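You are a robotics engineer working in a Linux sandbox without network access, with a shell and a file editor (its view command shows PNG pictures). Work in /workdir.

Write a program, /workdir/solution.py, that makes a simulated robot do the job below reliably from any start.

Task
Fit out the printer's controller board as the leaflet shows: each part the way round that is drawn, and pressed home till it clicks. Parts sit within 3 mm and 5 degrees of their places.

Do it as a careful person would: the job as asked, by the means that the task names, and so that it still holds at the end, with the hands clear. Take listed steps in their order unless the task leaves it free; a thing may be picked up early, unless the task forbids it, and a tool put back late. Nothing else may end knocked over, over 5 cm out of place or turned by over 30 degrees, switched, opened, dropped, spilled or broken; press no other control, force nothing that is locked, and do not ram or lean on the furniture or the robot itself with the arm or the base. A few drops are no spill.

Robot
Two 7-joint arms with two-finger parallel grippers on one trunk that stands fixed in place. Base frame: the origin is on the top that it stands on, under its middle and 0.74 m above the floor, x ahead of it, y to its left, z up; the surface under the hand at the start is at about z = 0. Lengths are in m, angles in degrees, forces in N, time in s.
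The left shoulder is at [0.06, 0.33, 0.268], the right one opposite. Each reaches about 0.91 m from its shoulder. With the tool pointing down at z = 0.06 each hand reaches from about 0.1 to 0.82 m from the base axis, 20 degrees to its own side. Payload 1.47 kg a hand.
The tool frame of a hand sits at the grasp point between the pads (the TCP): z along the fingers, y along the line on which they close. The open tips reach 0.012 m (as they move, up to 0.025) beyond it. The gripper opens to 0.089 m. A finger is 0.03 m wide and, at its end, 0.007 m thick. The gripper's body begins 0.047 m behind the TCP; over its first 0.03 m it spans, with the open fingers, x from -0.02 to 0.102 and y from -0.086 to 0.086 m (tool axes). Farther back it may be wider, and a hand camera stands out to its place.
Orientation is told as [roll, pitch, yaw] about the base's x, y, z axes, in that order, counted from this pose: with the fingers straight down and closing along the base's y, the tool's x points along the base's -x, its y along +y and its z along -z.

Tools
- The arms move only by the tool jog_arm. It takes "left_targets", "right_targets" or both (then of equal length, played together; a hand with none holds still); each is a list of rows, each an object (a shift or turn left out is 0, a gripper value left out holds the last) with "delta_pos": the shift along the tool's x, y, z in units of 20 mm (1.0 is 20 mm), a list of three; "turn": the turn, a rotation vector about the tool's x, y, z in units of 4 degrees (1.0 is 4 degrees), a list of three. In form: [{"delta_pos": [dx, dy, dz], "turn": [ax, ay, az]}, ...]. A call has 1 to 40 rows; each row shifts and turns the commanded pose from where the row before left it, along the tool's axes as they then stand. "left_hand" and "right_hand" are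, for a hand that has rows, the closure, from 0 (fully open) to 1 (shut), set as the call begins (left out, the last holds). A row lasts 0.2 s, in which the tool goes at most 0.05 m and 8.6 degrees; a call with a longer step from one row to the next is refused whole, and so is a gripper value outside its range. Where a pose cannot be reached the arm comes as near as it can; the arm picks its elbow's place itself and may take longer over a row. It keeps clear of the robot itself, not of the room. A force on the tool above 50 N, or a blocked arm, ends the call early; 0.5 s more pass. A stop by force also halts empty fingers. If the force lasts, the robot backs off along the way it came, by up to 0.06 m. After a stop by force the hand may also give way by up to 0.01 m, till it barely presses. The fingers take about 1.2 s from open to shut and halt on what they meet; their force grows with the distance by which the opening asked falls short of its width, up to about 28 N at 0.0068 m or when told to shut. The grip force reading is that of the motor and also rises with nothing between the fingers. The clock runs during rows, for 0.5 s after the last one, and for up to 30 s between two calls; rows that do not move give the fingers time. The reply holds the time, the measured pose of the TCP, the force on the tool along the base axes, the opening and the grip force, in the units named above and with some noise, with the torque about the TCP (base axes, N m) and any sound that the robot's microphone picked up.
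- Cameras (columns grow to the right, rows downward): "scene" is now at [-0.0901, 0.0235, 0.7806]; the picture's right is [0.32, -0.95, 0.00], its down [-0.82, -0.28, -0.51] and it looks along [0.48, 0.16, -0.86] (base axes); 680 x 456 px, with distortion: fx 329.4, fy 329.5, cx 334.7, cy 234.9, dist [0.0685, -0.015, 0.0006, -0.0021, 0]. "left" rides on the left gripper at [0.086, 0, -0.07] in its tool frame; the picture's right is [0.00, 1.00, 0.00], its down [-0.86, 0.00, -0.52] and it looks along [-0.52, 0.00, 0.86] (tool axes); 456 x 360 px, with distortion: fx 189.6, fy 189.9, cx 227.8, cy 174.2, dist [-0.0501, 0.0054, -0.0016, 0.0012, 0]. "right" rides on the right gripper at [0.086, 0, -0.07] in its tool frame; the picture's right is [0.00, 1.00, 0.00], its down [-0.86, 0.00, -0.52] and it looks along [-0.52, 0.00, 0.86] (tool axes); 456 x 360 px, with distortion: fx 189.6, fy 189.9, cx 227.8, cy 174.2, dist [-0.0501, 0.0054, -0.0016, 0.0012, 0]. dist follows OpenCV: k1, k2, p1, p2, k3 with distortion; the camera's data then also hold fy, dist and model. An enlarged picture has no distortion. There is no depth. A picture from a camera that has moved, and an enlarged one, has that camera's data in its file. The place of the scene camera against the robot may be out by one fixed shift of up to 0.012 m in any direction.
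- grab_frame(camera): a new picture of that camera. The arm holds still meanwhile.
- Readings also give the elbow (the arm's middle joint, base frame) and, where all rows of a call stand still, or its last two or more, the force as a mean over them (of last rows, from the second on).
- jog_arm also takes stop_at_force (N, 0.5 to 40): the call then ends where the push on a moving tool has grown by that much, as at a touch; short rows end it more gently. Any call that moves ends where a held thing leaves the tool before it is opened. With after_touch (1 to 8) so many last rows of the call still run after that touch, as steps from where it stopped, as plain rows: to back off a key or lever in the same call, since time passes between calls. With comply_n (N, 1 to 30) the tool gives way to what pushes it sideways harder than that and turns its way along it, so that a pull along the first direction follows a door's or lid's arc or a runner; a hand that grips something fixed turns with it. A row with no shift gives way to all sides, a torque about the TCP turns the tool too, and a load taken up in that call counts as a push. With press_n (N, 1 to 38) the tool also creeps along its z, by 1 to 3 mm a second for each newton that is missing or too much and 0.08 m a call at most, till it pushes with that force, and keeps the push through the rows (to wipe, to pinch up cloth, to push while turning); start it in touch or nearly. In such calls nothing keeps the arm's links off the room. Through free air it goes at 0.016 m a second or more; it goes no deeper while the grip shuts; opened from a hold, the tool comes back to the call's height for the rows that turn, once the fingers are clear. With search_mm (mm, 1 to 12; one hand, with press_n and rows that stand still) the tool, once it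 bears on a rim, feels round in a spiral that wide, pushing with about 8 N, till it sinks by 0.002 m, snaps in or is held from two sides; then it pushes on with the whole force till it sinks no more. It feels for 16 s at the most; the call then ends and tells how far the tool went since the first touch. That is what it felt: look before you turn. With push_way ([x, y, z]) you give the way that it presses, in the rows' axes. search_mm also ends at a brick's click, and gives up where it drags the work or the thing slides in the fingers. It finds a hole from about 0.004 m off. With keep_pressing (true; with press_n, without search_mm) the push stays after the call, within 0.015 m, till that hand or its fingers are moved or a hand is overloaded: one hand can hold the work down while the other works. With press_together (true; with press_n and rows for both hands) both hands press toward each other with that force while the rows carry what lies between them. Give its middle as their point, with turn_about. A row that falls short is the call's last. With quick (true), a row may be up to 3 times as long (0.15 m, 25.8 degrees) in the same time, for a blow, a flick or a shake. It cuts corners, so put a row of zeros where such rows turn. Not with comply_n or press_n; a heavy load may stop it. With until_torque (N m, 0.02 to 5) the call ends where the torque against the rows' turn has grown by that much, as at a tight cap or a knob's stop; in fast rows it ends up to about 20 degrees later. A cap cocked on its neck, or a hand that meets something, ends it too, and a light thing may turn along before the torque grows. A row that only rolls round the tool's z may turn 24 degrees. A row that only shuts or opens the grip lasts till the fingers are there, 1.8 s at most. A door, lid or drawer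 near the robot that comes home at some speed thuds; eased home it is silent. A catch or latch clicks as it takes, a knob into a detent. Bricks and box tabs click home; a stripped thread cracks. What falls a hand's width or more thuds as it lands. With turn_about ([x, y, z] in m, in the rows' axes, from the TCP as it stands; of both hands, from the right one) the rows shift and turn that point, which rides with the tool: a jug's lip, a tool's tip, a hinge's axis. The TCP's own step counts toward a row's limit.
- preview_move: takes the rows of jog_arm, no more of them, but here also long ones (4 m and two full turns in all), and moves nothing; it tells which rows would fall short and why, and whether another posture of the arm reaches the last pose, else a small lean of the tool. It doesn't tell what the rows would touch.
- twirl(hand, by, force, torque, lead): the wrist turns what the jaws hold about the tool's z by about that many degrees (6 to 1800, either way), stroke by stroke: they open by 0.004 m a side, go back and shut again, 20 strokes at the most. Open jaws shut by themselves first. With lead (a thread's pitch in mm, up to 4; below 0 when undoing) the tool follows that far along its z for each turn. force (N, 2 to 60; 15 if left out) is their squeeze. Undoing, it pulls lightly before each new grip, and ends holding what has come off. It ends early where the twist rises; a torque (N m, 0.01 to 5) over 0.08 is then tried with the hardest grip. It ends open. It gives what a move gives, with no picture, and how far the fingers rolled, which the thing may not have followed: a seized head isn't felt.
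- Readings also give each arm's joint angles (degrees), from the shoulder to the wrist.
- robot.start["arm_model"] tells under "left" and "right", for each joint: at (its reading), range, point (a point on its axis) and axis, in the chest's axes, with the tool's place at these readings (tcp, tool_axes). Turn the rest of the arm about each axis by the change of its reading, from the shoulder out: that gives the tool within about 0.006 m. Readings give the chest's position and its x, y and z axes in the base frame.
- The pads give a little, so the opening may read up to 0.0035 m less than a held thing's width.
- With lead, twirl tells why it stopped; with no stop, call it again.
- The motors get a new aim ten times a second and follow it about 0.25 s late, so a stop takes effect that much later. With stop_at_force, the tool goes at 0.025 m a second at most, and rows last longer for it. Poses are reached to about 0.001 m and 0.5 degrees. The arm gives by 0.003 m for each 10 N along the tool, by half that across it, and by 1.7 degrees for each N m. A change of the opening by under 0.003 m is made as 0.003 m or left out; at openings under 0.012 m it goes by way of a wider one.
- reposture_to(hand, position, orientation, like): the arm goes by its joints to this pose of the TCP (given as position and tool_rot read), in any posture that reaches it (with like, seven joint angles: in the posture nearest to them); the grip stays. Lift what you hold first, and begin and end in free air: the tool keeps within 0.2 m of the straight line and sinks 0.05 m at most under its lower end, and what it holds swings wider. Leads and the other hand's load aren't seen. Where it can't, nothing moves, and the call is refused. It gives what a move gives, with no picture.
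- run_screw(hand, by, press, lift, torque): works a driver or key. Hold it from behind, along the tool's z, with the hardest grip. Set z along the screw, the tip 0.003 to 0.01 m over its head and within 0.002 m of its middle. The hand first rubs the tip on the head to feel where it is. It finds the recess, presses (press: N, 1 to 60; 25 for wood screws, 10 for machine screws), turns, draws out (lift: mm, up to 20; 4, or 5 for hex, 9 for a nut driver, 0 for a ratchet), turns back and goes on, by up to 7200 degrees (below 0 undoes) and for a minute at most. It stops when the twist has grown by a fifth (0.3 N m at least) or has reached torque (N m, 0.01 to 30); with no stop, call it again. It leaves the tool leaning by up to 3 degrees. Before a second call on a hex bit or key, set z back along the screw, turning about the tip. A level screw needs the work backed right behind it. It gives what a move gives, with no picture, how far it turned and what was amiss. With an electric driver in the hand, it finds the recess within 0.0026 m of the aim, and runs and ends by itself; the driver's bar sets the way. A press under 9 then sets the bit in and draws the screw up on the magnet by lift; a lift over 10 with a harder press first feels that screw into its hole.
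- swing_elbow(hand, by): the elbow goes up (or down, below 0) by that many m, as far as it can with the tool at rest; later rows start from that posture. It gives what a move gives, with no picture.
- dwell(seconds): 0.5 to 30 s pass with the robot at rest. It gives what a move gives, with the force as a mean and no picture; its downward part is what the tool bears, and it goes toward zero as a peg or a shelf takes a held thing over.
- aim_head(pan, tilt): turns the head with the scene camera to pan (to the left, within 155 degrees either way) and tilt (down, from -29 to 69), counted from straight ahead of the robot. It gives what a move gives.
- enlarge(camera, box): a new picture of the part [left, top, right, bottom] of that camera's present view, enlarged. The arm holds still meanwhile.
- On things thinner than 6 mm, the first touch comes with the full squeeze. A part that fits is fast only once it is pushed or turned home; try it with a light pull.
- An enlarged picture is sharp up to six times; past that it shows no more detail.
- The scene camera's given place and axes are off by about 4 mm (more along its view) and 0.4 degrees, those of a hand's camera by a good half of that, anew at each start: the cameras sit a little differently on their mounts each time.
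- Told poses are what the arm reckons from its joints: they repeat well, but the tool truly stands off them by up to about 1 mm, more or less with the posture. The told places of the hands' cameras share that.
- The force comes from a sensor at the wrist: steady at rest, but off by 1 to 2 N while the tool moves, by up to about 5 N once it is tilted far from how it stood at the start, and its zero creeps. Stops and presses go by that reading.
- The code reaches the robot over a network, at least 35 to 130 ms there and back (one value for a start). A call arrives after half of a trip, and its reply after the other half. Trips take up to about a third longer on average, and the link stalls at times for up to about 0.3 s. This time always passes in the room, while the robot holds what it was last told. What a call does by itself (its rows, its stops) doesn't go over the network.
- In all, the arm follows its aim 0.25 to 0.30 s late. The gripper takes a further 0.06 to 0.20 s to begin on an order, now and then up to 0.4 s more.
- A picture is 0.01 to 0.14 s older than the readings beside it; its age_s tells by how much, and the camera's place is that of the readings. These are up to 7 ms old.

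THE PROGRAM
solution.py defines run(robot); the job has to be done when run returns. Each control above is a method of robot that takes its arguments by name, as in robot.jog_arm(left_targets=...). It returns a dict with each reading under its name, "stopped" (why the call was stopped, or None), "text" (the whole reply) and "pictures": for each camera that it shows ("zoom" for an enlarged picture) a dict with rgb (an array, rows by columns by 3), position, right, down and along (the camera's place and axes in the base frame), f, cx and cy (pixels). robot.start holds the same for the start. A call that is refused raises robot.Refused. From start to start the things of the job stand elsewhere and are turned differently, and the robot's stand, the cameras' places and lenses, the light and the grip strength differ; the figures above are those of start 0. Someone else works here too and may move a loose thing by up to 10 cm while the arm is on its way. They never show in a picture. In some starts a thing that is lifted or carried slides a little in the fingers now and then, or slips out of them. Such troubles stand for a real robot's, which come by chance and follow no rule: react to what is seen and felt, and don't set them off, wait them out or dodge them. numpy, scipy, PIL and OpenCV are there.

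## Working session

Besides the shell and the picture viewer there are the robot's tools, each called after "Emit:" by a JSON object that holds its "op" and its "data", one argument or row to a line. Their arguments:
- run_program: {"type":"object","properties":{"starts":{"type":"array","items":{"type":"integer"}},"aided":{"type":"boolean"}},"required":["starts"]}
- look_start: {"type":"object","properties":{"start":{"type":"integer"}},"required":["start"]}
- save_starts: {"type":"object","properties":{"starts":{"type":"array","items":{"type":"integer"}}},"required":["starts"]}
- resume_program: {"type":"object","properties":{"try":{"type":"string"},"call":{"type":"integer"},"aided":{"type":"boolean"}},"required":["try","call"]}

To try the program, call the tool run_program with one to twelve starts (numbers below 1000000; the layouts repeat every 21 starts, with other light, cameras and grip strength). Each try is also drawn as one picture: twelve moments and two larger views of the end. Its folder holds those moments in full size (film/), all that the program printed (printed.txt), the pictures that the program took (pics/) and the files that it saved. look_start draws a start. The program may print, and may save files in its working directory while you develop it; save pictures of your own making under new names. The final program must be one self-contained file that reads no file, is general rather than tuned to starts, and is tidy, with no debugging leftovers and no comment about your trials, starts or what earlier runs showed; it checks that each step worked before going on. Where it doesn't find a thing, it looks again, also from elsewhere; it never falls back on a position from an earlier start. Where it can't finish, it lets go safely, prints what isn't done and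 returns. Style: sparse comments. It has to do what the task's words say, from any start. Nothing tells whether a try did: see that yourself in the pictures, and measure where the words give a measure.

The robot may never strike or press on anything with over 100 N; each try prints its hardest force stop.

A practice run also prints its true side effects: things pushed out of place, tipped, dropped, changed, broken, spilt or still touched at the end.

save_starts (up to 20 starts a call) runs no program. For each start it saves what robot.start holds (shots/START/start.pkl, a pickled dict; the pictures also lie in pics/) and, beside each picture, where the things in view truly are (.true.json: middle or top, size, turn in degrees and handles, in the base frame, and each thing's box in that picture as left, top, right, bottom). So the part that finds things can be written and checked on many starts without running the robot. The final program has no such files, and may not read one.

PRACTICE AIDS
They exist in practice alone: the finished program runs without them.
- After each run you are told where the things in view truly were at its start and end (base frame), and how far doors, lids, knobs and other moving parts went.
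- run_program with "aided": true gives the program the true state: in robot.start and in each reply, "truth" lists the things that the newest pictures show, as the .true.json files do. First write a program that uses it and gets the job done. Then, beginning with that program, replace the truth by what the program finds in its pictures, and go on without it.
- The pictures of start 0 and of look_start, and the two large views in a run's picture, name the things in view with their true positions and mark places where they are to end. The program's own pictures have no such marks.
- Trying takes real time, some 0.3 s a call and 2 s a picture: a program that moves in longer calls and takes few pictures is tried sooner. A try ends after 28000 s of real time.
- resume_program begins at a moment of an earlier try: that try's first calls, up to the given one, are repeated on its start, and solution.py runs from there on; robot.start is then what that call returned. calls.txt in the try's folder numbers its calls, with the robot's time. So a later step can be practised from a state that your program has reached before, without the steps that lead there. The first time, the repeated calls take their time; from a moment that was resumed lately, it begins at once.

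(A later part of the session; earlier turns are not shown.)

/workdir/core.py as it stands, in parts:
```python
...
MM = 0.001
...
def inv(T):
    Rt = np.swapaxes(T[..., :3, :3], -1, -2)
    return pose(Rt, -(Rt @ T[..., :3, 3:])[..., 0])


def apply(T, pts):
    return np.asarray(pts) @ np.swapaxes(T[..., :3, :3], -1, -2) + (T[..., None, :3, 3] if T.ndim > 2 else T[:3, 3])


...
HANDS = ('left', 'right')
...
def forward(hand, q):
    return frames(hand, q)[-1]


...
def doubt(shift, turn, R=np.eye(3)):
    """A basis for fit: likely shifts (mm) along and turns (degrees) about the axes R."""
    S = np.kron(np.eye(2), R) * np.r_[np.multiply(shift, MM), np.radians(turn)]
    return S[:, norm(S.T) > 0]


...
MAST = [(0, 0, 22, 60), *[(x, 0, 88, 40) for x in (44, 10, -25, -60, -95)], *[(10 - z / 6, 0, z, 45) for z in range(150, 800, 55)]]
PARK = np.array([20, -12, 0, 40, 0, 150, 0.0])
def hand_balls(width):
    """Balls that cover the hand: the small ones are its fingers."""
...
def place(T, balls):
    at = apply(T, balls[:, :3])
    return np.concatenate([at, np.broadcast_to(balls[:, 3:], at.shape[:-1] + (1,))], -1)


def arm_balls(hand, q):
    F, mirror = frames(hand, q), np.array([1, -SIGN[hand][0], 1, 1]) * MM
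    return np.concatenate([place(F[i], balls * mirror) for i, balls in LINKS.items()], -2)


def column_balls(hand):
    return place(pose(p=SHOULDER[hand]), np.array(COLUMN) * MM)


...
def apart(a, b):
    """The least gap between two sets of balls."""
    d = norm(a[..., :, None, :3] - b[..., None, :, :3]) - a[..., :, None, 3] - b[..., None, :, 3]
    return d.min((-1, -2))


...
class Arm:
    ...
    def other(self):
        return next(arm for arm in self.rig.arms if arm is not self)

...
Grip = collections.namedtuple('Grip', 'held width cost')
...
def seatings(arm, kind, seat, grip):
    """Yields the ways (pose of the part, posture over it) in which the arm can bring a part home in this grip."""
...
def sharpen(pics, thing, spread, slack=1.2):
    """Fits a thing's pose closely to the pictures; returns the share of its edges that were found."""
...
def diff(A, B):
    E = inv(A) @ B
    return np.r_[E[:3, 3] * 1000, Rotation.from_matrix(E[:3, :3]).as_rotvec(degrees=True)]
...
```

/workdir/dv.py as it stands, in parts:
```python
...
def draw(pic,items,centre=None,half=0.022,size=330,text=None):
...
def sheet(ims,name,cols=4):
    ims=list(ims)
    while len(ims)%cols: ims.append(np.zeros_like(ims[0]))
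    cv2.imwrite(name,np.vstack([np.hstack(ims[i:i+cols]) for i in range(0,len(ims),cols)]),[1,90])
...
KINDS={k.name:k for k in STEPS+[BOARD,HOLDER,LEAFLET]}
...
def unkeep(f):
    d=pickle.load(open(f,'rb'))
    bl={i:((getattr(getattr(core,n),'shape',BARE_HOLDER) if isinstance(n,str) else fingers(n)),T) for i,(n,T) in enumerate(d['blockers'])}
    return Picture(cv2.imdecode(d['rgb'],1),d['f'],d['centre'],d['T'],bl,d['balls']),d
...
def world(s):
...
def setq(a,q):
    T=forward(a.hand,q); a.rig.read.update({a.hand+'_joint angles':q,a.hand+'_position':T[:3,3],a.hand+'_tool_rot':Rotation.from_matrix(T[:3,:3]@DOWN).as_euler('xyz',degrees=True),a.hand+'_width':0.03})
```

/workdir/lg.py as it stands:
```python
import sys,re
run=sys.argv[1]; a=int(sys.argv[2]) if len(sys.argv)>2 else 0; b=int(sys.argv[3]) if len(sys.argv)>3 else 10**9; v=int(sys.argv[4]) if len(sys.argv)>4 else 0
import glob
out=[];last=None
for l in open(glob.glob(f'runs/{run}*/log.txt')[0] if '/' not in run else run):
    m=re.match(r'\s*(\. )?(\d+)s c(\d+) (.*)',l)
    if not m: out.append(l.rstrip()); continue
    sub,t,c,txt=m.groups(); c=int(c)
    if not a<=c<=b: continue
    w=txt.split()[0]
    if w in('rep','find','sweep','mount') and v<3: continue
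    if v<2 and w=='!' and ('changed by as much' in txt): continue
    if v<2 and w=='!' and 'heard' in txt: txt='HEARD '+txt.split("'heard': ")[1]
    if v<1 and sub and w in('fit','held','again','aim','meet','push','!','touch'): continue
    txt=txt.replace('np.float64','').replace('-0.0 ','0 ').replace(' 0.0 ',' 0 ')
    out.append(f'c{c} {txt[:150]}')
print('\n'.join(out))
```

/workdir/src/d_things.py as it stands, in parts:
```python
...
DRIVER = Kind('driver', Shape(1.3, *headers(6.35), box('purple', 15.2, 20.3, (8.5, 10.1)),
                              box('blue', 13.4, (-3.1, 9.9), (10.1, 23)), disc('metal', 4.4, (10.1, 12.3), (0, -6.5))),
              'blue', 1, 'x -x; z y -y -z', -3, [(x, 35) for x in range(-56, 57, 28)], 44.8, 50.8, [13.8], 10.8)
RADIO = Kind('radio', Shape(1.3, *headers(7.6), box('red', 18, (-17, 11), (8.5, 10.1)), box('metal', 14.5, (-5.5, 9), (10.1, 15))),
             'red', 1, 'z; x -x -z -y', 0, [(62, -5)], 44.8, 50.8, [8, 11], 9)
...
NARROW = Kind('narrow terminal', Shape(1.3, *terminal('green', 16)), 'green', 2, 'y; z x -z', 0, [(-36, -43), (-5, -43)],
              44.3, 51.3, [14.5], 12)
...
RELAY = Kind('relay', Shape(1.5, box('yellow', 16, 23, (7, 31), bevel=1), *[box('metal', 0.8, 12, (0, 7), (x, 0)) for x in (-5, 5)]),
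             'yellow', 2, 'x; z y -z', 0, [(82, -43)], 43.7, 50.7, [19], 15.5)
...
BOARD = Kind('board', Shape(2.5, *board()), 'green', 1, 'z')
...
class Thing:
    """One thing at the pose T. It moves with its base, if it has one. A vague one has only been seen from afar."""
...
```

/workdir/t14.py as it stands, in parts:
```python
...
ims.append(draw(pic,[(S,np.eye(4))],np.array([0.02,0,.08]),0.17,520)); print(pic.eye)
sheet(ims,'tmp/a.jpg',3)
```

```bash
cd /workdir && python lg.py 019_start4 | grep -v ' search ' | head -80; echo;  python lg.py 019_start5 | grep -v ' search ' | head -60; echo; python lg.py 019_start8 | grep -v ' search ' | uniq | head -50
```

```text
c21 missing [] 46
c21 == pillar 0 real 140
c21 way pillar [346.8 377.4 18.1] left open 26.55 14.55 tilt 0.18
c32 shut left pillar 14.30 for 14.55 F [28.2] [0.1 0.5 0.1] [0.6 -0.1 -0.3 0.2 0.2 -0.2]
c46 touch pillar left [1.2 -0.9 -22.9 0.1 0.1 -0.3] travel 47.00 [1.1 0.3 -0.3] 0
c49 in pillar left [1.4 -0.7 -13.5 0.1 -0.7 -0.4] 0
c54 proud pillar 0.00 True [0.7 0.1 0 0.2 0.1 -0.1]
c56 pressed pillar 0.20 0
c58 FITTED pillar [('pillar', [0.436, 0.332, 0.06], 176.0, 0)] [436.6 330.9 59.9] 31.49
c58 == pillar 1 real 304
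c58 way pillar [278.1 78.5 18.2] left open 26.55 14.55 tilt 0.13
c65 shut left pillar 14.70 for 14.55 F [28.1] [-0.1 -0.1 0.2] [-0.3 0 0.4 0.4 0.1 0.1]
c77 touch pillar left [1.3 -0.1 -25.1 -0.3 0.3 -0.0] travel 47.00 [3.4 -0.2 -0.1] 0
c80 in pillar left [2.0 0.3 -12.8 0.4 -0.5 0.1] 0
c85 proud pillar 2.98 True [-0.3 -0.5 -3.0 -0.1 0 0.0]
c93 pressed pillar 6.78 0
c95 proud pillar 2.98 True [0.3 -0.2 -3.0 0 -0.2 0.0]
c103 pressed pillar 7.58 0
c105 proud pillar 3.08 True [0.6 0 -3.1 0.1 0 0.0]
c113 pressed pillar 5.78 0
c114 TROUBLE the pillar does not click home
c115 way pillar [590.7 247.4 57.0] left open 26.55 14.55 tilt 0.19
c121 shut left pillar 14.70 for 14.55 F [28.2] [0.0 -0.1 -0.1] [0.0 -0.3 0.4 -0.1 0.2 0.2]
c130 touch pillar left [0.7 0.1 -2.0 0.1 0.3 -0.2] travel 47.00 [0.3 0 0.6] 0
c133 in pillar left [1.2 0.5 -2.9 0.1 0.2 -0.2] 0
c138 proud pillar 2.89 True [0.1 0.6 -2.9 -0.1 -0.3 -0.0]
c146 pressed pillar 4.89 0
c148 proud pillar 3.09 True [-0.3 0.3 -3.1 0.2 0.1 -0.1]
c156 pressed pillar 5.69 0
c158 proud pillar 2.79 True [0.0 1.1 -2.8 -0.1 -0.3 0.2]
c164 pressed pillar 3.99 0
c165 TROUBLE the pillar does not click home
c166 way pillar [590.3 246.9 57.1] left open 26.58 14.58 tilt 0.23
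c173 shut left pillar 14.30 for 14.58 F [27.7] [0.1 0.2 0.4] [0.3 -0.1 -0.3 0.1 0.1 0.1]
c184 touch pillar left [0.4 0.8 -12.3 0.1 0.1 0.3] travel 47.00 [5.5 0.6 -2.2] 0
c187 in pillar left [1.6 0.3 -3.5 0.1 -0.5 0.4] 0
c192 proud pillar 3.71 True [0.6 0 -3.7 0.2 0.2 0.0]
c197 pressed pillar 4.01 0
c199 proud pillar 4.01 True [0.8 0 -4.0 0.2 0.1 -0.1]
c204 pressed pillar 3.81 0
c206 proud pillar 3.81 True [0.5 0 -3.8 0.1 0.1 0.1]
c214 pressed pillar 4.71 0
c215 TROUBLE the pillar does not click home
c216 way pillar [590.1 247.3 56.2] left open 26.58 14.58 tilt 1.50
c222 shut left pillar 14.30 for 14.58 F [27.9] [0.3 0.2 0.0] [0.5 0.1 0.2 -0.2 0 -0.0]
c233 touch pillar left [0.0 0.3 -1.5 0 -0.3 0.1] travel 47.00 [0.9 -0.5 0.5] 0
c236 in pillar left [0.3 -0.1 -2.7 -0.1 -0.4 0.0] 0
c241 proud pillar 3.22 True [0.5 -0.6 -3.2 -0.2 0.3 0.1]
c249 pressed pillar 2.92 0
c251 TROUBLE stopped in row 2 (left hand): the held thing left the tool; the commanded pose is now the measured one
c252 way pillar [590.3 247.5 56.8] left open 26.55 14.55 tilt 0.30
c258 shut left pillar 14.30 for 14.55 F [28.1] [0.1 0.5 0.0] [0.3 0.1 -0.4 0.4 -0.2 -0.1]
c269 touch pillar left [-0.5 -0.3 -1.0 0.1 0 0.0] travel 47.00 [0.5 -0.1 1.6] 0
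c272 in pillar left [-0.2 -0.3 -1.8 0.2 -0.1 0.0] 0
c277 proud pillar 2.39 True [-0.1 -0.2 -2.4 0.3 -0.1 0.0]
c284 pressed pillar 2.09 0
c286 TROUBLE stopped in row 2 (left hand): the held thing left the tool; the commanded pose is now the measured one
c287 way pillar [591.1 246.6 57.6] left open 26.58 14.58 tilt 0.16
c293 shut left pillar 14.30 for 14.58 F [28.4] [0.1 0.3 0.2] [-0.4 -0.5 0 0.0 0.1 0.4]
c302 touch pillar left [-0.2 -0.2 -45.2 0 -0.3 -0.4] travel 47.00 [-0.1 -0.5 0.2] 0
c303 searched [1.9 0.3 -1.2 0.3 -1.0 -0.2] [-0.4 -0.1 0.5] 0
c306 in pillar left [1.6 -0.1 -2.3 0.2 -0.9 -0.2] 0
c311 proud pillar 2.43 True [-0.5 -0.4 -2.4 0.2 -0.1 0.1]
c320 pressed pillar 2.43 0
c322 TROUBLE stopped in row 2 (left hand): the held thing left the tool; the commanded pose is now the measured one
c323 way pillar [591.2 247.7 57.7] left open 26.55 14.55 tilt 0.15
c330 shut left pillar 14.30 for 14.55 F [27.5] [0.0 0.6 -0.3] [-0.2 0.3 0.2 -0.2 0 -0.1]
c341 touch pillar left [-0.2 0.3 -44.8 -0.4 -0.2 0.2] travel 47.00 [-0.3 0.1 0.0] 0
c344 in pillar left [-0.2 -0.1 -29.0 0.5 0 0.1] 0
c349 proud pillar 1.13 True [0.0 0.6 -1.1 0.2 0 0.1]
c358 pressed pillar 0.93 0
c359 TROUBLE stopped in row 3 (left hand): the held thing left the tool; the commanded pose is now the measured one
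c360 == fan bridge 0 real 1619
c360 way fan bridge [690.9 346.1 8.2] left open 58.00 46.00 tilt 0.14
c368 shut left fan bridge 45.50 for 46.00 F [27.8] [-0.1 0.3 0.4] [0.1 -0.1 -0.2 0.1 -0.1 -0.2]
c379 touch fan bridge left [0.6 0 -11.2 -0.2 0 0.1] travel 11.00 [-0.1 0.1 0.8] 0
c380 searched [5.9 1.8 -5.6 0.2 -1.4 -0.1] [0.3 0.5 0.8] 0
c383 in fan bridge left [6.1 1.3 -7.1 0.3 -1.5 -0.1] 0
c388 proud fan bridge -4.44 False [0.1 -0.1 4.4 0.2 0.2 -0.1]
c389 TROUBLE the fan bridge does not click home

c21 missing [] 62
c21 == wide terminal 0 real 121
c21 way wide terminal [316.3 507.3 6.7] left open 43.01 31.01 tilt 0.00
c29 shut left wide terminal 31.60 for 31.01 F [27.3] [0.0 -0.1 -0.1] [-0.2 0.2 -0.2 0.1 0 0.0]
c42 shut right wide terminal 31.60 for 31.00 F [27.9] [-2.7 -1.4 1.1] [0.0 -0.2 -0.6 -0.2 0.2 0.0]
c56 touch wide terminal right [0.2 0.2 -6.1 -0.2 0.2 0.1] travel 7.00 [-0.3 -0.1 -0.1] 0
c57 searched [1.5 -1.8 -1.8 0.8 -2.7 0.5] [5.7 -0.4 8.2] 0
c60 in wide terminal right [1.2 -1.1 -4.3 1.0 -2.3 -0.4] 0
c65 proud wide terminal 0.78 True [-0.2 0.2 -0.8 0.1 -0.1 0.3]
c69 pressed wide terminal 4.58 1
c71 FITTED wide terminal [('wide terminal', [0.28, 0.336, 0.054], 63.0, 0)] [280.4 338.5 54.4] 63.30
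c71 == relay 0 real 362
c71 way relay [394.7 58.7 7.1] right open 35.01 23.01 tilt 0.00
c73 way relay [389.9 53.8 7.3] right open 35.05 23.05 tilt 0.00
c75 way relay [394.7 53.7 7.0] right open 35.04 23.04 tilt 0.00
c81 shut right relay 22.70 for 23.04 F [28.1] [-0.1 0.2 0.3] [-0.1 -0.1 -0.4 0.1 -0.1 -0.1]
c96 shut left relay 22.70 for 23.00 F [27.9] [-0.2 -0.2 -0.6] [0.0 -0.1 0.2 -0.1 0 0.4]
c100 TROUBLE reposture_to was refused: it found no way there; nothing moved
c102 TROUBLE reposture_to was refused: it found no way there; nothing moved
c105 TROUBLE reposture_to was refused: it found no way there; nothing moved
c107 TROUBLE reposture_to was refused: it found no way there; nothing moved
c108 TROUBLE reposture_to was refused: it found no way there; nothing moved
c111 while withdrawing a pose is out of reach
c111 TROUBLE reposture_to was refused: it found no way there; nothing moved
c114 while withdrawing a pose is out of reach
c114 TROUBLE reposture_to was refused: it found no way there; nothing moved
c117 while withdrawing a pose is out of reach
c117 TROUBLE reposture_to was refused: it found no way there; nothing moved
c120 while withdrawing a pose is out of reach
c120 TROUBLE reposture_to was refused: it found no way there; nothing moved
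c123 while withdrawing a pose is out of reach
c123 TROUBLE reposture_to was refused: it found no way there; nothing moved
c126 while withdrawing a pose is out of reach
c126 TROUBLE reposture_to was refused: it found no way there; nothing moved
c129 while withdrawing a pose is out of reach
c129 GIVEUP reposture_to was refused: it found no way there; nothing moved
c129 lay relay [235.0 -220.0 0.0]
c139 == pillar 0 real 580
c139 way pillar [74.3 64.5 18.2] right open 26.58 14.58 tilt 0.02
c146 shut right pillar 14.80 for 14.58 F [28.3] [0.0 0.3 0.5] [-0.2 0 -0.3 0 0.0 0.2]
c157 touch pillar right [0.4 0.1 -14.8 -0.1 -0.1 0.0] travel 47.00 [1.2 0.1 0.2] 0
c160 in pillar right [1.1 0.3 -3.1 -0.4 -0.5 0.1] 0
c165 proud pillar 2.42 True [0.6 -1.0 -2.4 0 -0.2 -0.1]
c173 pressed pillar 5.72 0
c176 proud pillar 2.32 True [0.4 0.2 -2.3 0.2 0.2 -0.1]
c184 pressed pillar 6.42 0
c186 proud pillar 2.22 True [0.6 -0.5 -2.2 0.1 -0.1 -0.4]
c193 pressed pillar 2.32 0
c194 TROUBLE the pillar does not click home
c195 way pillar [291.4 -63.0 18.1] right open 26.55 14.55 tilt 0.30
c202 shut right pillar 14.80 for 14.55 F [27.7] [-0.1 0.6 0.2] [0.1 0.5 0.2 -0.1 -0.1 0.3]
c213 touch pillar right [-0.1 -0.1 -37.5 0.4 0.1 -0.3] travel 47.00 [0.1 0 0.6] 0
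c216 in pillar right [0.0 -0.3 -38.3 0.3 -0.1 -0.2] 0
c221 proud pillar 13.80 True [0.3 0.1 -13.8 0.1 0.2 0.0]
c222 TROUBLE the pillar does not click home
c224 way pillar [275.9 155.3 59.0] right open 26.58 14.58 tilt 2.39
c231 shut right pillar 14.80 for 14.58 F [27.9] [-0.1 0 2.5] [0.5 -0.1 -0.8 0.1 0.2 -0.5]
c242 touch pillar right [-0.2 -1.1 -44.4 -0.1 0.2 -0.1] travel 47.00 [0.0 -0.1 -0.2] 0
c245 in pillar right [-2.7 -0.5 -31.0 0.2 -0.8 -0.1] 0
c250 proud pillar 0.11 True [0.9 0 -0.1 0 0.1 -0.1]

c21 missing [] 48
c21 == narrow terminal 0 real 132
c21 way narrow terminal [378.1 77.9 6.7] right open 28.00 16.00 tilt 0.00
c29 shut right narrow terminal 16.50 for 16.00 F [27.8] [0.3 0.1 0.4] [0.2 -0.2 0.2 0 0.1 -0.1]
c32 TROUBLE reposture_to was refused: it found no way there; nothing moved
c44 shut left narrow terminal 14.00 for 14.00 F [27.5] [0.3 1.3 0.2] [0.2 0 -0.3 0.2 -0.3 -0.2]
c55 touch narrow terminal left [-0.3 -0.2 -1.4 0.2 0 -0.3] travel 7.00 [-0.2 0 0.6] 0
c58 in narrow terminal left [-0.3 -0.2 -2.1 0.1 -0.1 -0.3] 0
c63 proud narrow terminal 1.41 True [0.3 -0.7 -1.4 0 0.1 0.1]
c67 pressed narrow terminal 1.11 1
c69 FITTED narrow terminal [('narrow terminal', [0.317, 0.235, 0.054], 49.0, 0)] [317.7 234.9 53.9] 48.54
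c69 == relay 0 real 325
c69 way relay [137.1 -40.2 7.5] left open 35.00 23.00 tilt 0.00
c78 shut left relay 22.70 for 23.00 F [28.0] [-0.1 -0.4 0.1] [0.4 0.2 0 0 -0.2 -0.2]
c80 lay relay [299.0 -179.0 7.7]
c86 way relay [310.1 -189.8 5.6] left open 35.03 23.03 tilt 0.00
c95 shut left relay 23.20 for 23.03 F [28.3] [0.0 0.1 0.4] [1.0 0.2 -0.3 0.2 0.1 0.1]
c107 shut right relay 22.70 for 23.00 F [28.2] [0.6 -2.7 2.3] [0.1 -0.2 -0.3 0.1 0.1 -0.1]
c121 touch relay right [0.4 -0.3 -3.3 -0.2 0 0.2] travel 7.00 [-0.1 -0.2 0.8] 0
c124 in relay right [0.4 -1.1 -5.2 -0.2 0.1 0.2] 0
c124 TROUBLE the relay does not go in
c141 touch relay right [-0.4 -0.5 1.5 -0.3 -0.1 0.3] travel 7.00 [0.0 0 -0.2] 0
c142 in relay right [-3.3 0.7 9.8 -0.3 -0.8 0.4] 0
c147 proud relay -3.81 False [0.3 0.6 3.8 -0.2 -0.1 -0.2]
c148 TROUBLE the relay does not click home
c149 way relay [222.7 126.6 60.1] right open 28.00 16.00 tilt 0.58
c151 TROUBLE the relay is not where it was
c254 TROUBLE no relay is to be seen
c349 TROUBLE no relay is to be seen
c435 TROUBLE no relay is to be seen
c448 TROUBLE there is no way to take up a relay
c448 GIVEUP there is no way to take up a relay
c448 == fuse 0 real 1089
c448 way fuse [196.4 277.1 2.4] right open 30.00 18.00 tilt 0.00
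c449 TROUBLE reposture_to was refused: it found no way there; nothing moved
c449 way fuse [196.4 277.1 2.4] right open 30.00 18.00 tilt 0.00
c449 TROUBLE reposture_to was refused: it found no way there; nothing moved
c449 way fuse [196.4 277.1 2.4] right open 30.00 18.00 tilt 0.00
c449 TROUBLE reposture_to was refused: it found no way there; nothing moved
c449 way fuse [196.4 277.1 2.4] right open 30.00 18.00 tilt 0.00
c449 TROUBLE reposture_to was refused: it found no way there; nothing moved
c449 way fuse [196.4 277.1 2.4] right open 30.00 18.00 tilt 0.00
c449 TROUBLE reposture_to was refused: it found no way there; nothing moved
c449 way fuse [196.4 277.1 2.4] left open 30.00 18.00 tilt 0.00
c449 TROUBLE reposture_to was refused: it found no way there; nothing moved
c449 way fuse [196.4 277.1 2.4] right open 30.00 18.00 tilt 0.00
c449 TROUBLE reposture_to was refused: it found no way there; nothing moved
c449 way fuse [196.4 277.1 2.4] right open 30.00 18.00 tilt 0.00
c449 TROUBLE reposture_to was refused: it found no way there; nothing moved
c449 way fuse [196.4 277.1 2.4] left open 30.00 18.00 tilt 0.00
```

```bash
cd /workdir && sed -n 44,52p runs/019_start0/calls.txt | cut -c1-330; grep ' rep ' runs/019_start0/log.txt | sed -n 8,24p; sed -n 30,36p runs/019_start8/calls.txt | cut -c1-330; python lg.py 019_start8 20 36 3 | grep -v 'find\|sweep'
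```

```text
44 84.5 s jog_arm
45 86.0 s jog_arm
46 86.2 s enlarge
47 88.8 s reposture_to
48 90.4 s jog_arm
49 94.2 s reposture_to
50 95.9 s reposture_to
51 98.5 s reposture_to
52 100.4 s reposture_to
    . 89s c47 rep l [38.5 -15.1 -13.8 143.6 110.7 -0.1 22.1] off 2.36
    . 94s c49 rep r [44.2 -16.8 -9.3 79.5 12.2 107.2 -53.7] off 1.11
    . 96s c50 rep r [20.0 -12.0 0.0 40.0 0.0 150.0 -58.4] off 0.40
    . 98s c51 rep l [76.5 6.3 -28.4 122.9 53.0 36.9 96.1] off 4.22
    . 100s c52 rep l [103.3 19.8 -40.6 110.8 14.3 58.2 145.9] off 2.07
    . 110s c58 rep l [60.5 0.0 -18.6 80.4 5.8 98.9 132.9] off 4.20
    . 112s c59 rep l [20.0 -12.0 0.0 40.0 0.0 150.0 120.0] off 1.80
    . 116s c60 rep r [41.0 5.7 -0.6 71.3 0.3 102.0 -41.2] off 0.79
    . 118s c61 rep r [61.9 23.4 -1.1 102.6 0.5 54.0 -23.8] off 0.47
    . 132s c71 rep r [56.8 8.1 -22.5 125.1 38.3 47.5 -76.0] off 4.25
    . 134s c73 rep l [1.8 -13.8 3.5 38.6 5.9 130.8 85.3] off 0.86
    . 138s c74 rep l [-22.4 18.1 17.3 127.7 67.4 77.9 -38.9] off 1.22
    . 139s c75 rep l [-21.0 6.5 23.2 135.5 66.1 72.2 -37.4] off 4.08
    . 150s c85 rep l [-38.0 -46.4 20.6 164.7 16.9 60.6 -3.9] off 1.14
    . 193s c106 rep l [-40.1 -49.4 19.9 160.8 16.4 67.6 -3.9] off 0.14
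    . 196s c108 rep l [-20.1 -27.7 6.3 144.9 3.3 62.7 -16.0] off 0.57
    . 202s c116 rep l [20.0 -12.0 0.0 40.0 0.0 150.0 -16.2] off 3.40
30 60.3 s jog_arm
31 60.3 s enlarge
32 62.8 s reposture_to
33 65.3 s reposture_to
34 65.3 s enlarge
35 69.6 s reposture_to
36 70.7 s reposture_to
c21 missing [] 48
c21 == narrow terminal 0 real 132
c21 way narrow terminal [378.1 77.9 6.7] right open 28.00 16.00 tilt 0.00
c22 rep r [32.6 1.6 2.6 77.2 -0.7 100.3 -102.6] off 7.93
c23 rep r [45.9 15.0 4.7 114.5 -1.6 50.5 -85.0] off 2.97
c24 again narrow terminal 1.17 1.00 [-2.0 0 4.4 0.1 0.2 0.0]
c24 again driver 1.73 1.00 [-0.6 0 0 -0.3 0.3 0.3]
c24 again pillar 0.85 1.00 [0.9 0.3 1.0 -0.3 0.2 14.6]
c26 fit narrow terminal 0.87 [0.1 0 0.1 -0.4 -0.6 -0.1]
c29 shut right narrow terminal 16.50 for 16.00 F [27.8] [0.3 0.1 0.4] [0.2 -0.2 0.2 0 0.1 -0.1]
c31 held narrow terminal stayed 1.56 1.00 slid 1.50 [-1.3 0.1 1.3 0 -2.6 -0.1]
c31 fit narrow terminal 0.87 [0.1 0 -0.2 -0.2 -0.3 0.2]
c32 rep r [27.2 -20.4 19.4 131.5 10.2 28.3 -38.4] off 2.47
c32 TROUBLE reposture_to was refused: it found no way there; nothing moved
c32 TROUBLE reposture_to was refused: it found no way there; nothing moved
c32 TROUBLE reposture_to was refused: it found no way there; nothing moved
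c33 rep r [42.8 3.0 -5.8 132.3 39.8 42.5 -76.0] off 6.04
c34 held narrow terminal stayed 1.79 1.00 slid 1.73 [-1.3 0 1.4 0 0.2 -0.1]
c34 fit narrow terminal 0.89 [-0.1 -0.2 -0.1 1.4 0 -0.1]
c35 rep l [-28.3 -2.6 21.7 138.8 65.8 76.2 -36.0] off 11.95
c36 rep l [-24.3 2.9 25.5 141.7 68.9 74.0 -41.3] off 12.07
```

View /workdir/runs/019_start4/film.png

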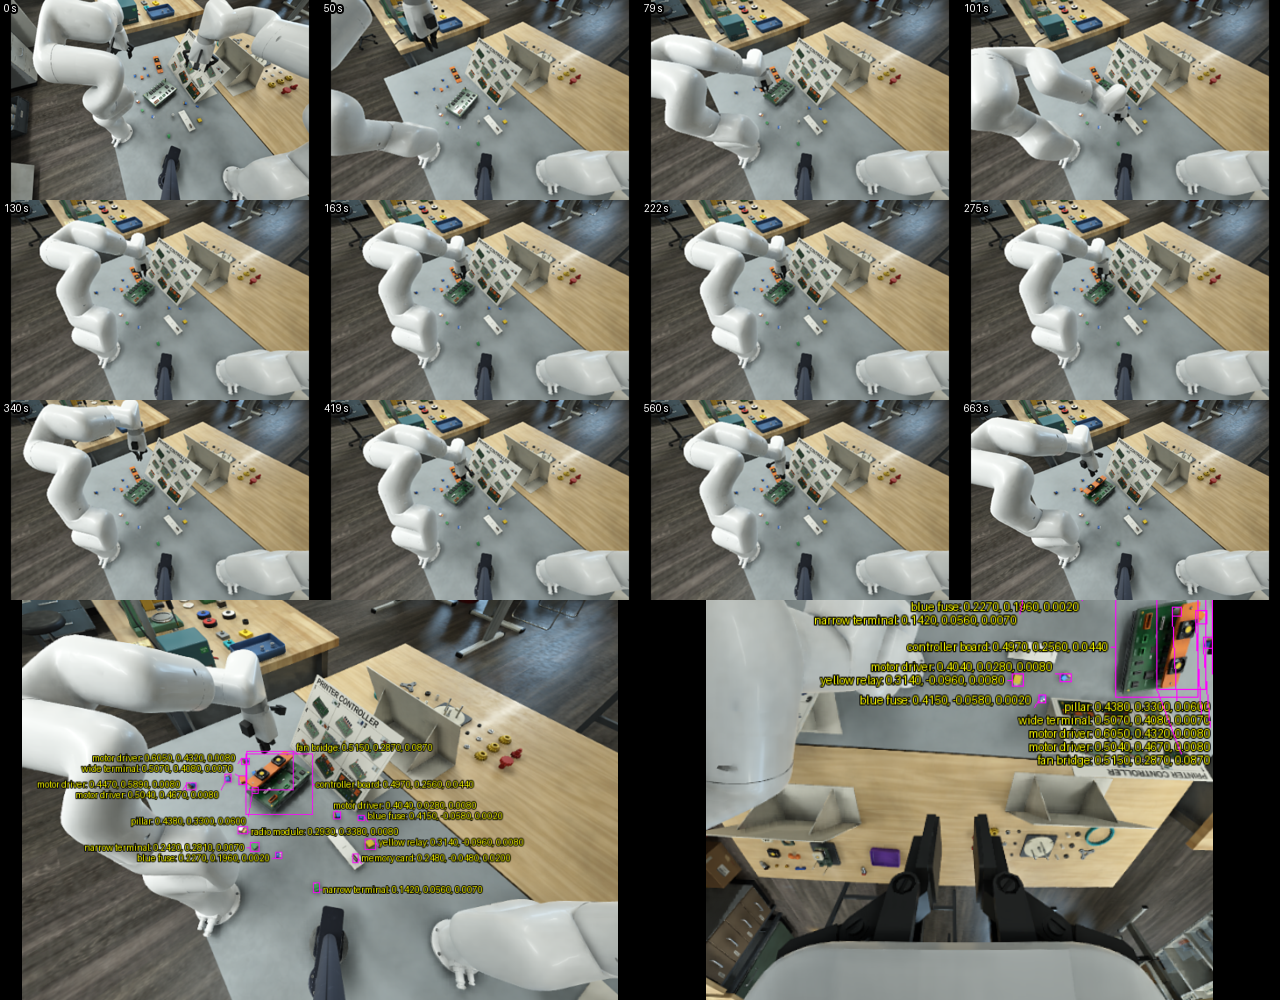

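```bash
cd /workdir && head -30 x4.py; cat dv.py
```

```text
def run(robot):
    out = []
    def J(d=(0, 0, 0), w=(0, 0, 0), **k):
        r = robot.jog_arm(left_targets=[{'delta_pos': (np.array(d) / 20).tolist(), 'turn': (np.array(w) / 4).tolist()}, {}, {}], **k)
        out.append((d, w, {k: r[k] for k in r if k.startswith('left_') or k in ('stopped', 'heard')}))
        pickle.dump(out, open('o.pkl', 'wb'))
    J()
    J((0, 0, 4)); J((-3, 0, 0)); J((0, 0, -3)); J((3, 0, 0)); J((0, 0, 3)); J((0, 3, 0)); J((0, -6, 0)); J((0, 3, 0))
    J(w=(1.5, 0, 0)); J(w=(-3, 0, 0)); J(w=(1.5, 0, 0)); J(w=(0, 1.5, 0)); J(w=(0, -3, 0)); J(w=(0, 1.5, 0))
    J(w=(0, 0, 1)); J(w=(0, 0, -2)); J(w=(0, 0, 1)); J((0, 0, 2)); J((0, 0, -8))
from core import *
import pickle,time
def mk(p):
    R=Rotation.from_matrix(np.array([p['right'],p['down'],p['along']]).T).as_matrix()
    return Picture(np.ascontiguousarray(p['rgb']),p['f'],(p['cx'],p['cy']),pose(R,p['position']),{},np.zeros((0,4)))
def draw(pic,items,centre=None,half=0.022,size=330,text=None):
    if centre is None: centre=apply(items[0][1],items[0][0].middle)
    c=pic.project(centre); k=size/(2*half/pic.pixel(centre))
    M=np.array([[k,0,size/2-k*c[0]],[0,k,size/2-k*c[1]]])
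    im=cv2.warpAffine(np.ascontiguousarray(pic.rgb[...,::-1]),M,(size,size),flags=cv2.INTER_CUBIC)
    for sh,T in items:
        pts,uv,n,l=pic.outline(sh,T); ok=pic.shows(pts)
        for p in uv[ok]*k+M[:,2]: cv2.circle(im,tuple(np.round(p*16).astype(int)),12,(255,0,255),-1,cv2.LINE_AA,4)
    if text: cv2.putText(im,text,(3,14),0,0.45,(0,255,255),1,cv2.LINE_AA)
    return im
def sheet(ims,name,cols=4):
    ims=list(ims)
    while len(ims)%cols: ims.append(np.zeros_like(ims[0]))
    cv2.imwrite(name,np.vstack([np.hstack(ims[i:i+cols]) for i in range(0,len(ims),cols)]),[1,90])
def survey(s):
    o=pickle.load(open(f'runs/012_start{s}/o.pkl','rb'))
    seen={}
    for r in o:
        for t in r['truth']: seen[(t['name'],tuple(t['centre']))]=t
    pic=stitch([mk(r['pictures']['zoom']) for r in o[1:10]])
    pic.balls=np.vstack([np.array(MAST[:5])*MM]+[b for h in HANDS for b in (column_balls(h),arm_balls(h,np.array([-105,0,0,105,0,75,0.])))])
    return pic,list(seen.values())
KINDS={k.name:k for k in STEPS+[BOARD,HOLDER,LEAFLET]}
NM={'motor driver':'driver','blue fuse':'fuse','yellow relay':'relay','radio module':'radio','memory card':'card','controller board':'board'}
import glob,json,core
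def unkeep(f):
    d=pickle.load(open(f,'rb'))
    bl={i:((getattr(getattr(core,n),'shape',BARE_HOLDER) if isinstance(n,str) else fingers(n)),T) for i,(n,T) in enumerate(d['blockers'])}
    return Picture(cv2.imdecode(d['rgb'],1),d['f'],d['centre'],d['T'],bl,d['balls']),d
def truth(s):
    th={}
    for f in glob.glob(f'shots/{s%21}/pics/*.true.json'):
        for t in json.load(open(f))['things']: th[(t['name'],tuple(t['centre']))]=dict(t,name=NM.get(t['name'],t['name']))
    return list(th.values())
def overview(s):
    f=sorted(glob.glob(f'runs/*_start{s}/k*_overview.pkl'))
    return unkeep(f[-1])[0] if f else survey(s)[0]
class FakeRig(Rig):
    def __init__(self): self.things=[]

class FakeRobot:
    def __init__(self,s): self.start=pickle.load(open(f'shots/{s%21}/start.pkl','rb'))
def world(s):
    rig=Rig(FakeRobot(s)); rig.things=[Thing(KINDS[n],T) for n,T in pickle.load(open(f'tmp/world{s}.pkl','rb'))]
    tr=truth(s); off=[x for x in tr if x['name']=='board'][0]['centre']-rig.all(BOARD)[0].middle
    pic=overview(s); pic.blockers={t:(t.shape,t.T) for t in rig.things}; rig.bare=bare_places(rig,pic)
    for t in rig.things:
        t.T=shifted(t.T,off*(1,1,0)); r=min(t.kind.rests+[CARD_SLOT]*(t.kind is CARD),key=lambda r:norm(r[2,:3]-t.T[2,:3])); t.T[2,3]=r[2,3]
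    for x in tr:
        K=KINDS.get(x['name'])
        if K and missing(rig,K) and not any(norm((t.middle-x['centre'])[:2])<0.025 for t in rig.things): rig.things.append(Thing(K,flat(*x['centre'][:2],x['yaw'])@K.usual[0]))
    for a in rig.arms: setq(a,PARK)
    return rig
def setq(a,q):
    T=forward(a.hand,q); a.rig.read.update({a.hand+'_joint angles':q,a.hand+'_position':T[:3,3],a.hand+'_tool_rot':Rotation.from_matrix(T[:3,:3]@DOWN).as_euler('xyz',degrees=True),a.hand+'_width':0.03})
```

```bash
cd /workdir && cat > t18.py <<'E'
from dv import *
np.set_printoptions(precision=1,suppress=True,linewidth=150)
out={}
for s,c,hand,kind,i in ((0,46,'left',DRIVER,0),(0,788,'left',RADIO,0),(3,511,'right',NARROW,0),(5,99,'left',RELAY,0)):
    f=sorted(glob.glob(f'runs/019_start{s}/k*held*.pkl'),key=lambda f:abs(int(f.split('/k')[1][:4])-c))[0]
    pic,d=unkeep(f); rig=world(s); arm=rig.arms[HANDS.index(hand)]; setq(arm,d['q'])
    L=[l for l in open(f'runs/019_start{s}/log.txt') if ' rep ' in l and c<=int(l.split(' c')[1].split()[0])<=c+4]
    print(f,d['q']); print(''.join(L),end='')
    for T,q in seatings(arm,kind,kind.seats[i],Grip(d['held'],0.014,0)):
        body=hand_balls(0.014); F=forward(hand,q); links=arm_balls(hand,q); H=place(F,body); col=column_balls(hand)
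        oth=np.vstack([column_balls(arm.other.hand),arm_balls(arm.other.hand,PARK)])
        print('  goal',q,F[:3,3]*1000,'hand-col',int(1000*apart(H,col)),'hand-links',int(1000*apart(H,links[:13])),'wrist-col',int(1000*apart(links[12:],col)),'wrist-sh',int(1000*apart(links[14:],links[:4])),'other',int(1000*apart(np.vstack([H,links]),oth)),'mast',int(1000*apart(np.vstack([H,links]),np.array(MAST)*MM)))
        out[s,c]=q
pickle.dump(out,open('tmp/goals.pkl','wb'))
E
python t18.py
```

```text
runs/019_start0/k0046_held_driver.pkl [-15.   11.4  32.  139.1  78.8  63.  -43.7]
    . 89s c47 rep l [38.5 -15.1 -13.8 143.6 110.7 -0.1 22.1] off 2.36
    . 94s c49 rep r [44.2 -16.8 -9.3 79.5 12.2 107.2 -53.7] off 1.11
    . 96s c50 rep r [20.0 -12.0 0.0 40.0 0.0 150.0 -58.4] off 0.40
  goal [ 87.8 -41.  -54.1 149.8 143.3 -62.5  89. ] [263.3 298.6 160.5] hand-col 60 hand-links 59 wrist-col 150 wrist-sh 119 other 439 mast 222
runs/019_start0/k0788_held_radio.pkl [ 52.8 -31.3   6.1 161.6   3.5  49.6  47.4]
    . 764s c789 rep l [-27.0 -35.3 29.7 156.3 -69.9 -6.3 43.1] off 2.58
    . 768s c790 rep l [21.7 -8.6 32.5 107.3 -39.1 42.7 6.9] off 1.14
    . 770s c791 rep l [51.0 30.5 12.3 90.8 -5.9 58.3 -25.3] off 0.48
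  goal [-106.3  -41.5   54.2  150.8 -142.7  -62.6   39.3] [240.5 419.9 156.8] hand-col 81 hand-links 23 wrist-col 146 wrist-sh 59 other 387 mast 160
runs/019_start3/k0511_held_narrow_terminal.pkl [ 29.4 -10.4  10.8 140.8  25.6  27.1 101.7]
    . 552s c512 rep l [7.9 -7.7 -6.2 63.0 16.0 131.8 31.4] off 1.62
    . 554s c513 rep l [20.0 -12.0 0.0 40.0 0.0 150.0 29.2] off 5.00
  goal [ 67.1  65.8   1.1  25.8  -1.1  88.2 -68.2] [333.8 325.3 161.1] hand-col 591 hand-links 163 wrist-col 411 wrist-sh 371 other 131 mast 127
runs/019_start5/k0099_held_relay.pkl [ 14.   15.6  -4.  133.4  68.8  82.1  64.2]
    . 180s c100 rep l [20.6 -6.3 4.0 148.9 84.4 35.3 57.6] off 2.09
  goal [118.1 -39.3 -52.2 149.3 146.1 -62.5 -26.1] [209.3 196.7 165.1] hand-col 80 hand-links 85 wrist-col 151 wrist-sh 119 other 327 mast 156
  goal [ -39.   -43.    54.   149.9 -143.   -65.1   51.3] [209.5 196.5 165.1] hand-col 81 hand-links 24 wrist-col 151 wrist-sh 64 other 317 mast 90
```

```bash
cd /workdir && python lg.py 019_start3 52 64 1; ls runs/019_start3/k00[5-8]*; cat > t19.py <<'E'
from dv import *
import sys
ims=[]
for f in sys.argv[1:]:
    pic,d=unkeep(f); K=KINDS[f.split('seat_')[1][:-4].replace('_',' ')]
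    T=d['tool']@d['held']; pic.blockers={}
    c=(apply(T,K.shape.middle)+apply(d['T0']@d['seat'],0.006*Z))/2
    ims.append(draw(pic,[],c,K.shape.radius+0.008,600))
    print(diff(np.eye(4),inv(d['held'])).round(1))
sheet(ims,'tmp/a.jpg',2)
E
python t19.py runs/019_start3/k00[5-6]*seat_radio.pkl runs/019_start0/k*seat_fuse.pkl
```

```text
c52 shut right radio 14.80 for 14.50 F [27.9] [-0.2 -0.2 2.0] [-0.4 -0.4 -0.5 0 0 -0.1]
c54 held radio stayed 0.88 0.70 slid 0.65 [-6.9 0.1 4.3 0 -31.3 0.1]
c54 fit radio 0.74 [-0.2 -0.5 0.4 -0.8 0.5 -0.1]
c56 held radio stayed 0.74 0.71 slid 0.71 [0.4 0.1 -0.5 0.4 -0.5 -0.2]
c56 fit radio 0.75 [0 0 0 0.3 0.2 0.0]
c57 again board 1.57 0.64 [0.9 -0.3 2.4 0.1 -0.2 0.1]
c57 fit board 0.88 [-0.1 -0.3 -0.8 -0.3 0.1 0.0]
c59 held radio stayed 0.74 0.71 slid 0.72 [0.5 0.1 -0.7 0 -1.7 0.1]
c59 fit radio 0.75 [0 -0.1 0 -1.1 0.8 -0.1]
c59 fit board 0.86 [0 0 0.1 0 0.1 -0.0]
c59 fit board 0.90 [-0.5 0.2 -0.3 0 0 0.2]
c60 aim [0.1 0.2 -0.2 0.1 -0.3 0.1]
c61 touch radio right [-0.4 -0.4 -7.1 -0.2 0.1 0.0] travel 6.00 [-0.2 -0.1 0.3] 0
c62 ! jog_arm stopped in row 3 (right hand): it sank and bears again, or is held from two sides; the commanded pose is now t {}
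c62 searched [-1.7 3.3 -5.1 1.3 1.5 -0.8] [-0.4 -0.1 1.0] 0
c62 TROUBLE the radio does not go in
runs/019_start3/k0054_held_radio.pkl
runs/019_start3/k0056_held_radio.pkl
runs/019_start3/k0057_board.pkl
runs/019_start3/k0059_held_radio.pkl
runs/019_start3/k0059_seat_radio.pkl
runs/019_start3/k0065_held_radio.pkl
runs/019_start3/k0066_board.pkl
runs/019_start3/k0068_held_radio.pkl
runs/019_start3/k0068_seat_radio.pkl
runs/019_start3/k0076_held_radio.pkl
runs/019_start3/k0077_board.pkl
runs/019_start3/k0079_held_radio.pkl
runs/019_start3/k0079_seat_radio.pkl
runs/019_start3/k0087_held_radio.pkl
[   0.3    1.6   36.4    0.2 -179.3   -1.3]
[   0.5    1.5   36.4    0.3 -178.8   -1.4]
[ -0.4   0.3  39.2 126.3 126.2  -1.2]
```

View /workdir/tmp/a.jpg

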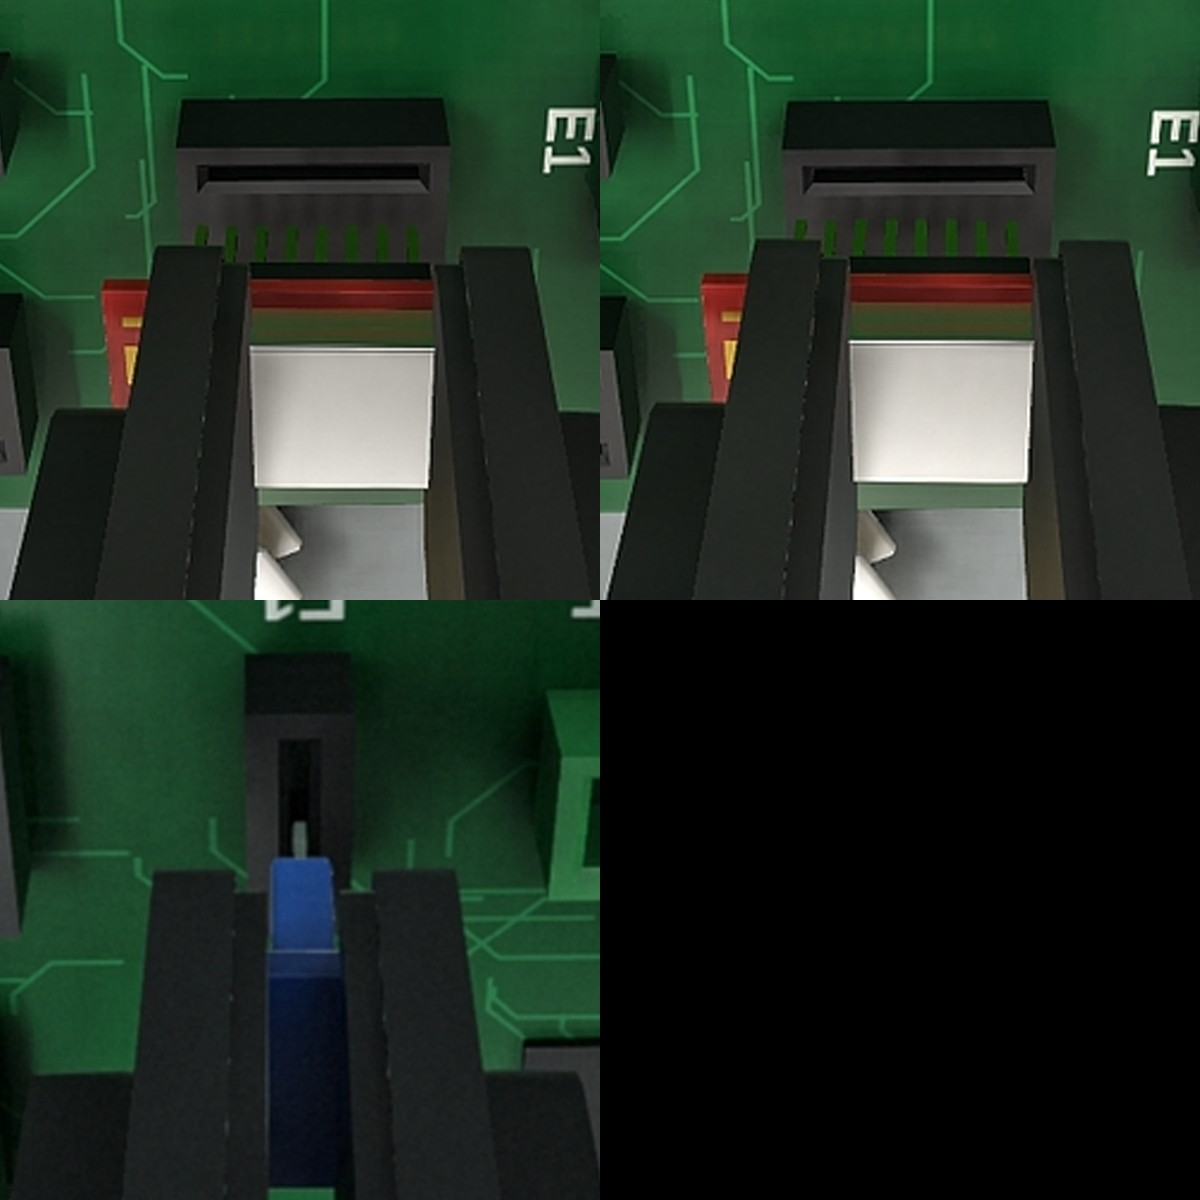

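```bash
cd /workdir && cat > t19.py <<'E'
from dv import *
import sys
ims=[]
for f in sys.argv[1:]:
    pic,d=unkeep(f); K=KINDS[f.split('seat_')[1][:-4].replace('_',' ')]
    T=d['tool']@d['held']; pic.blockers={k:v for k,v in pic.blockers.items() if v[0] is not K.shape and v[0] is not BOARD.shape}
    th=Thing(K,T); sharpen([pic],th,doubt((0.6,0.4,0.5),(1.5,3,1.5),d['tool'][:3,:3]))
    c=(apply(T,K.shape.middle)+apply(d['T0']@d['seat'],0.006*Z))/2
    b=Thing(BOARD,d['T0']); pic.blockers['x']=K.shape,th.T; sharpen([pic],b,doubt((1,1,.2),(.05,.05,.15))); del pic.blockers['x']
    ims.append(draw(pic,[(K.shape,th.T),(BOARD.shape,b.T)],c,K.shape.radius+0.004,640))
sheet(ims,'tmp/a.jpg',2)
E
sed -i 's/^def mk(p):/core_quiet=1\ndef mk(p):/' dv.py; cat >> dv.py <<'E'
import os
if 'SHOW' not in os.environ: core.show=core.keep=lambda *a,**k:None
os.environ.setdefault('LOG','tmp/dv.log')
E
python t19.py runs/019_start3/k0059_seat_radio.pkl runs/019_start5/k*seat_wide*.pkl
```

```text
(no output)
```

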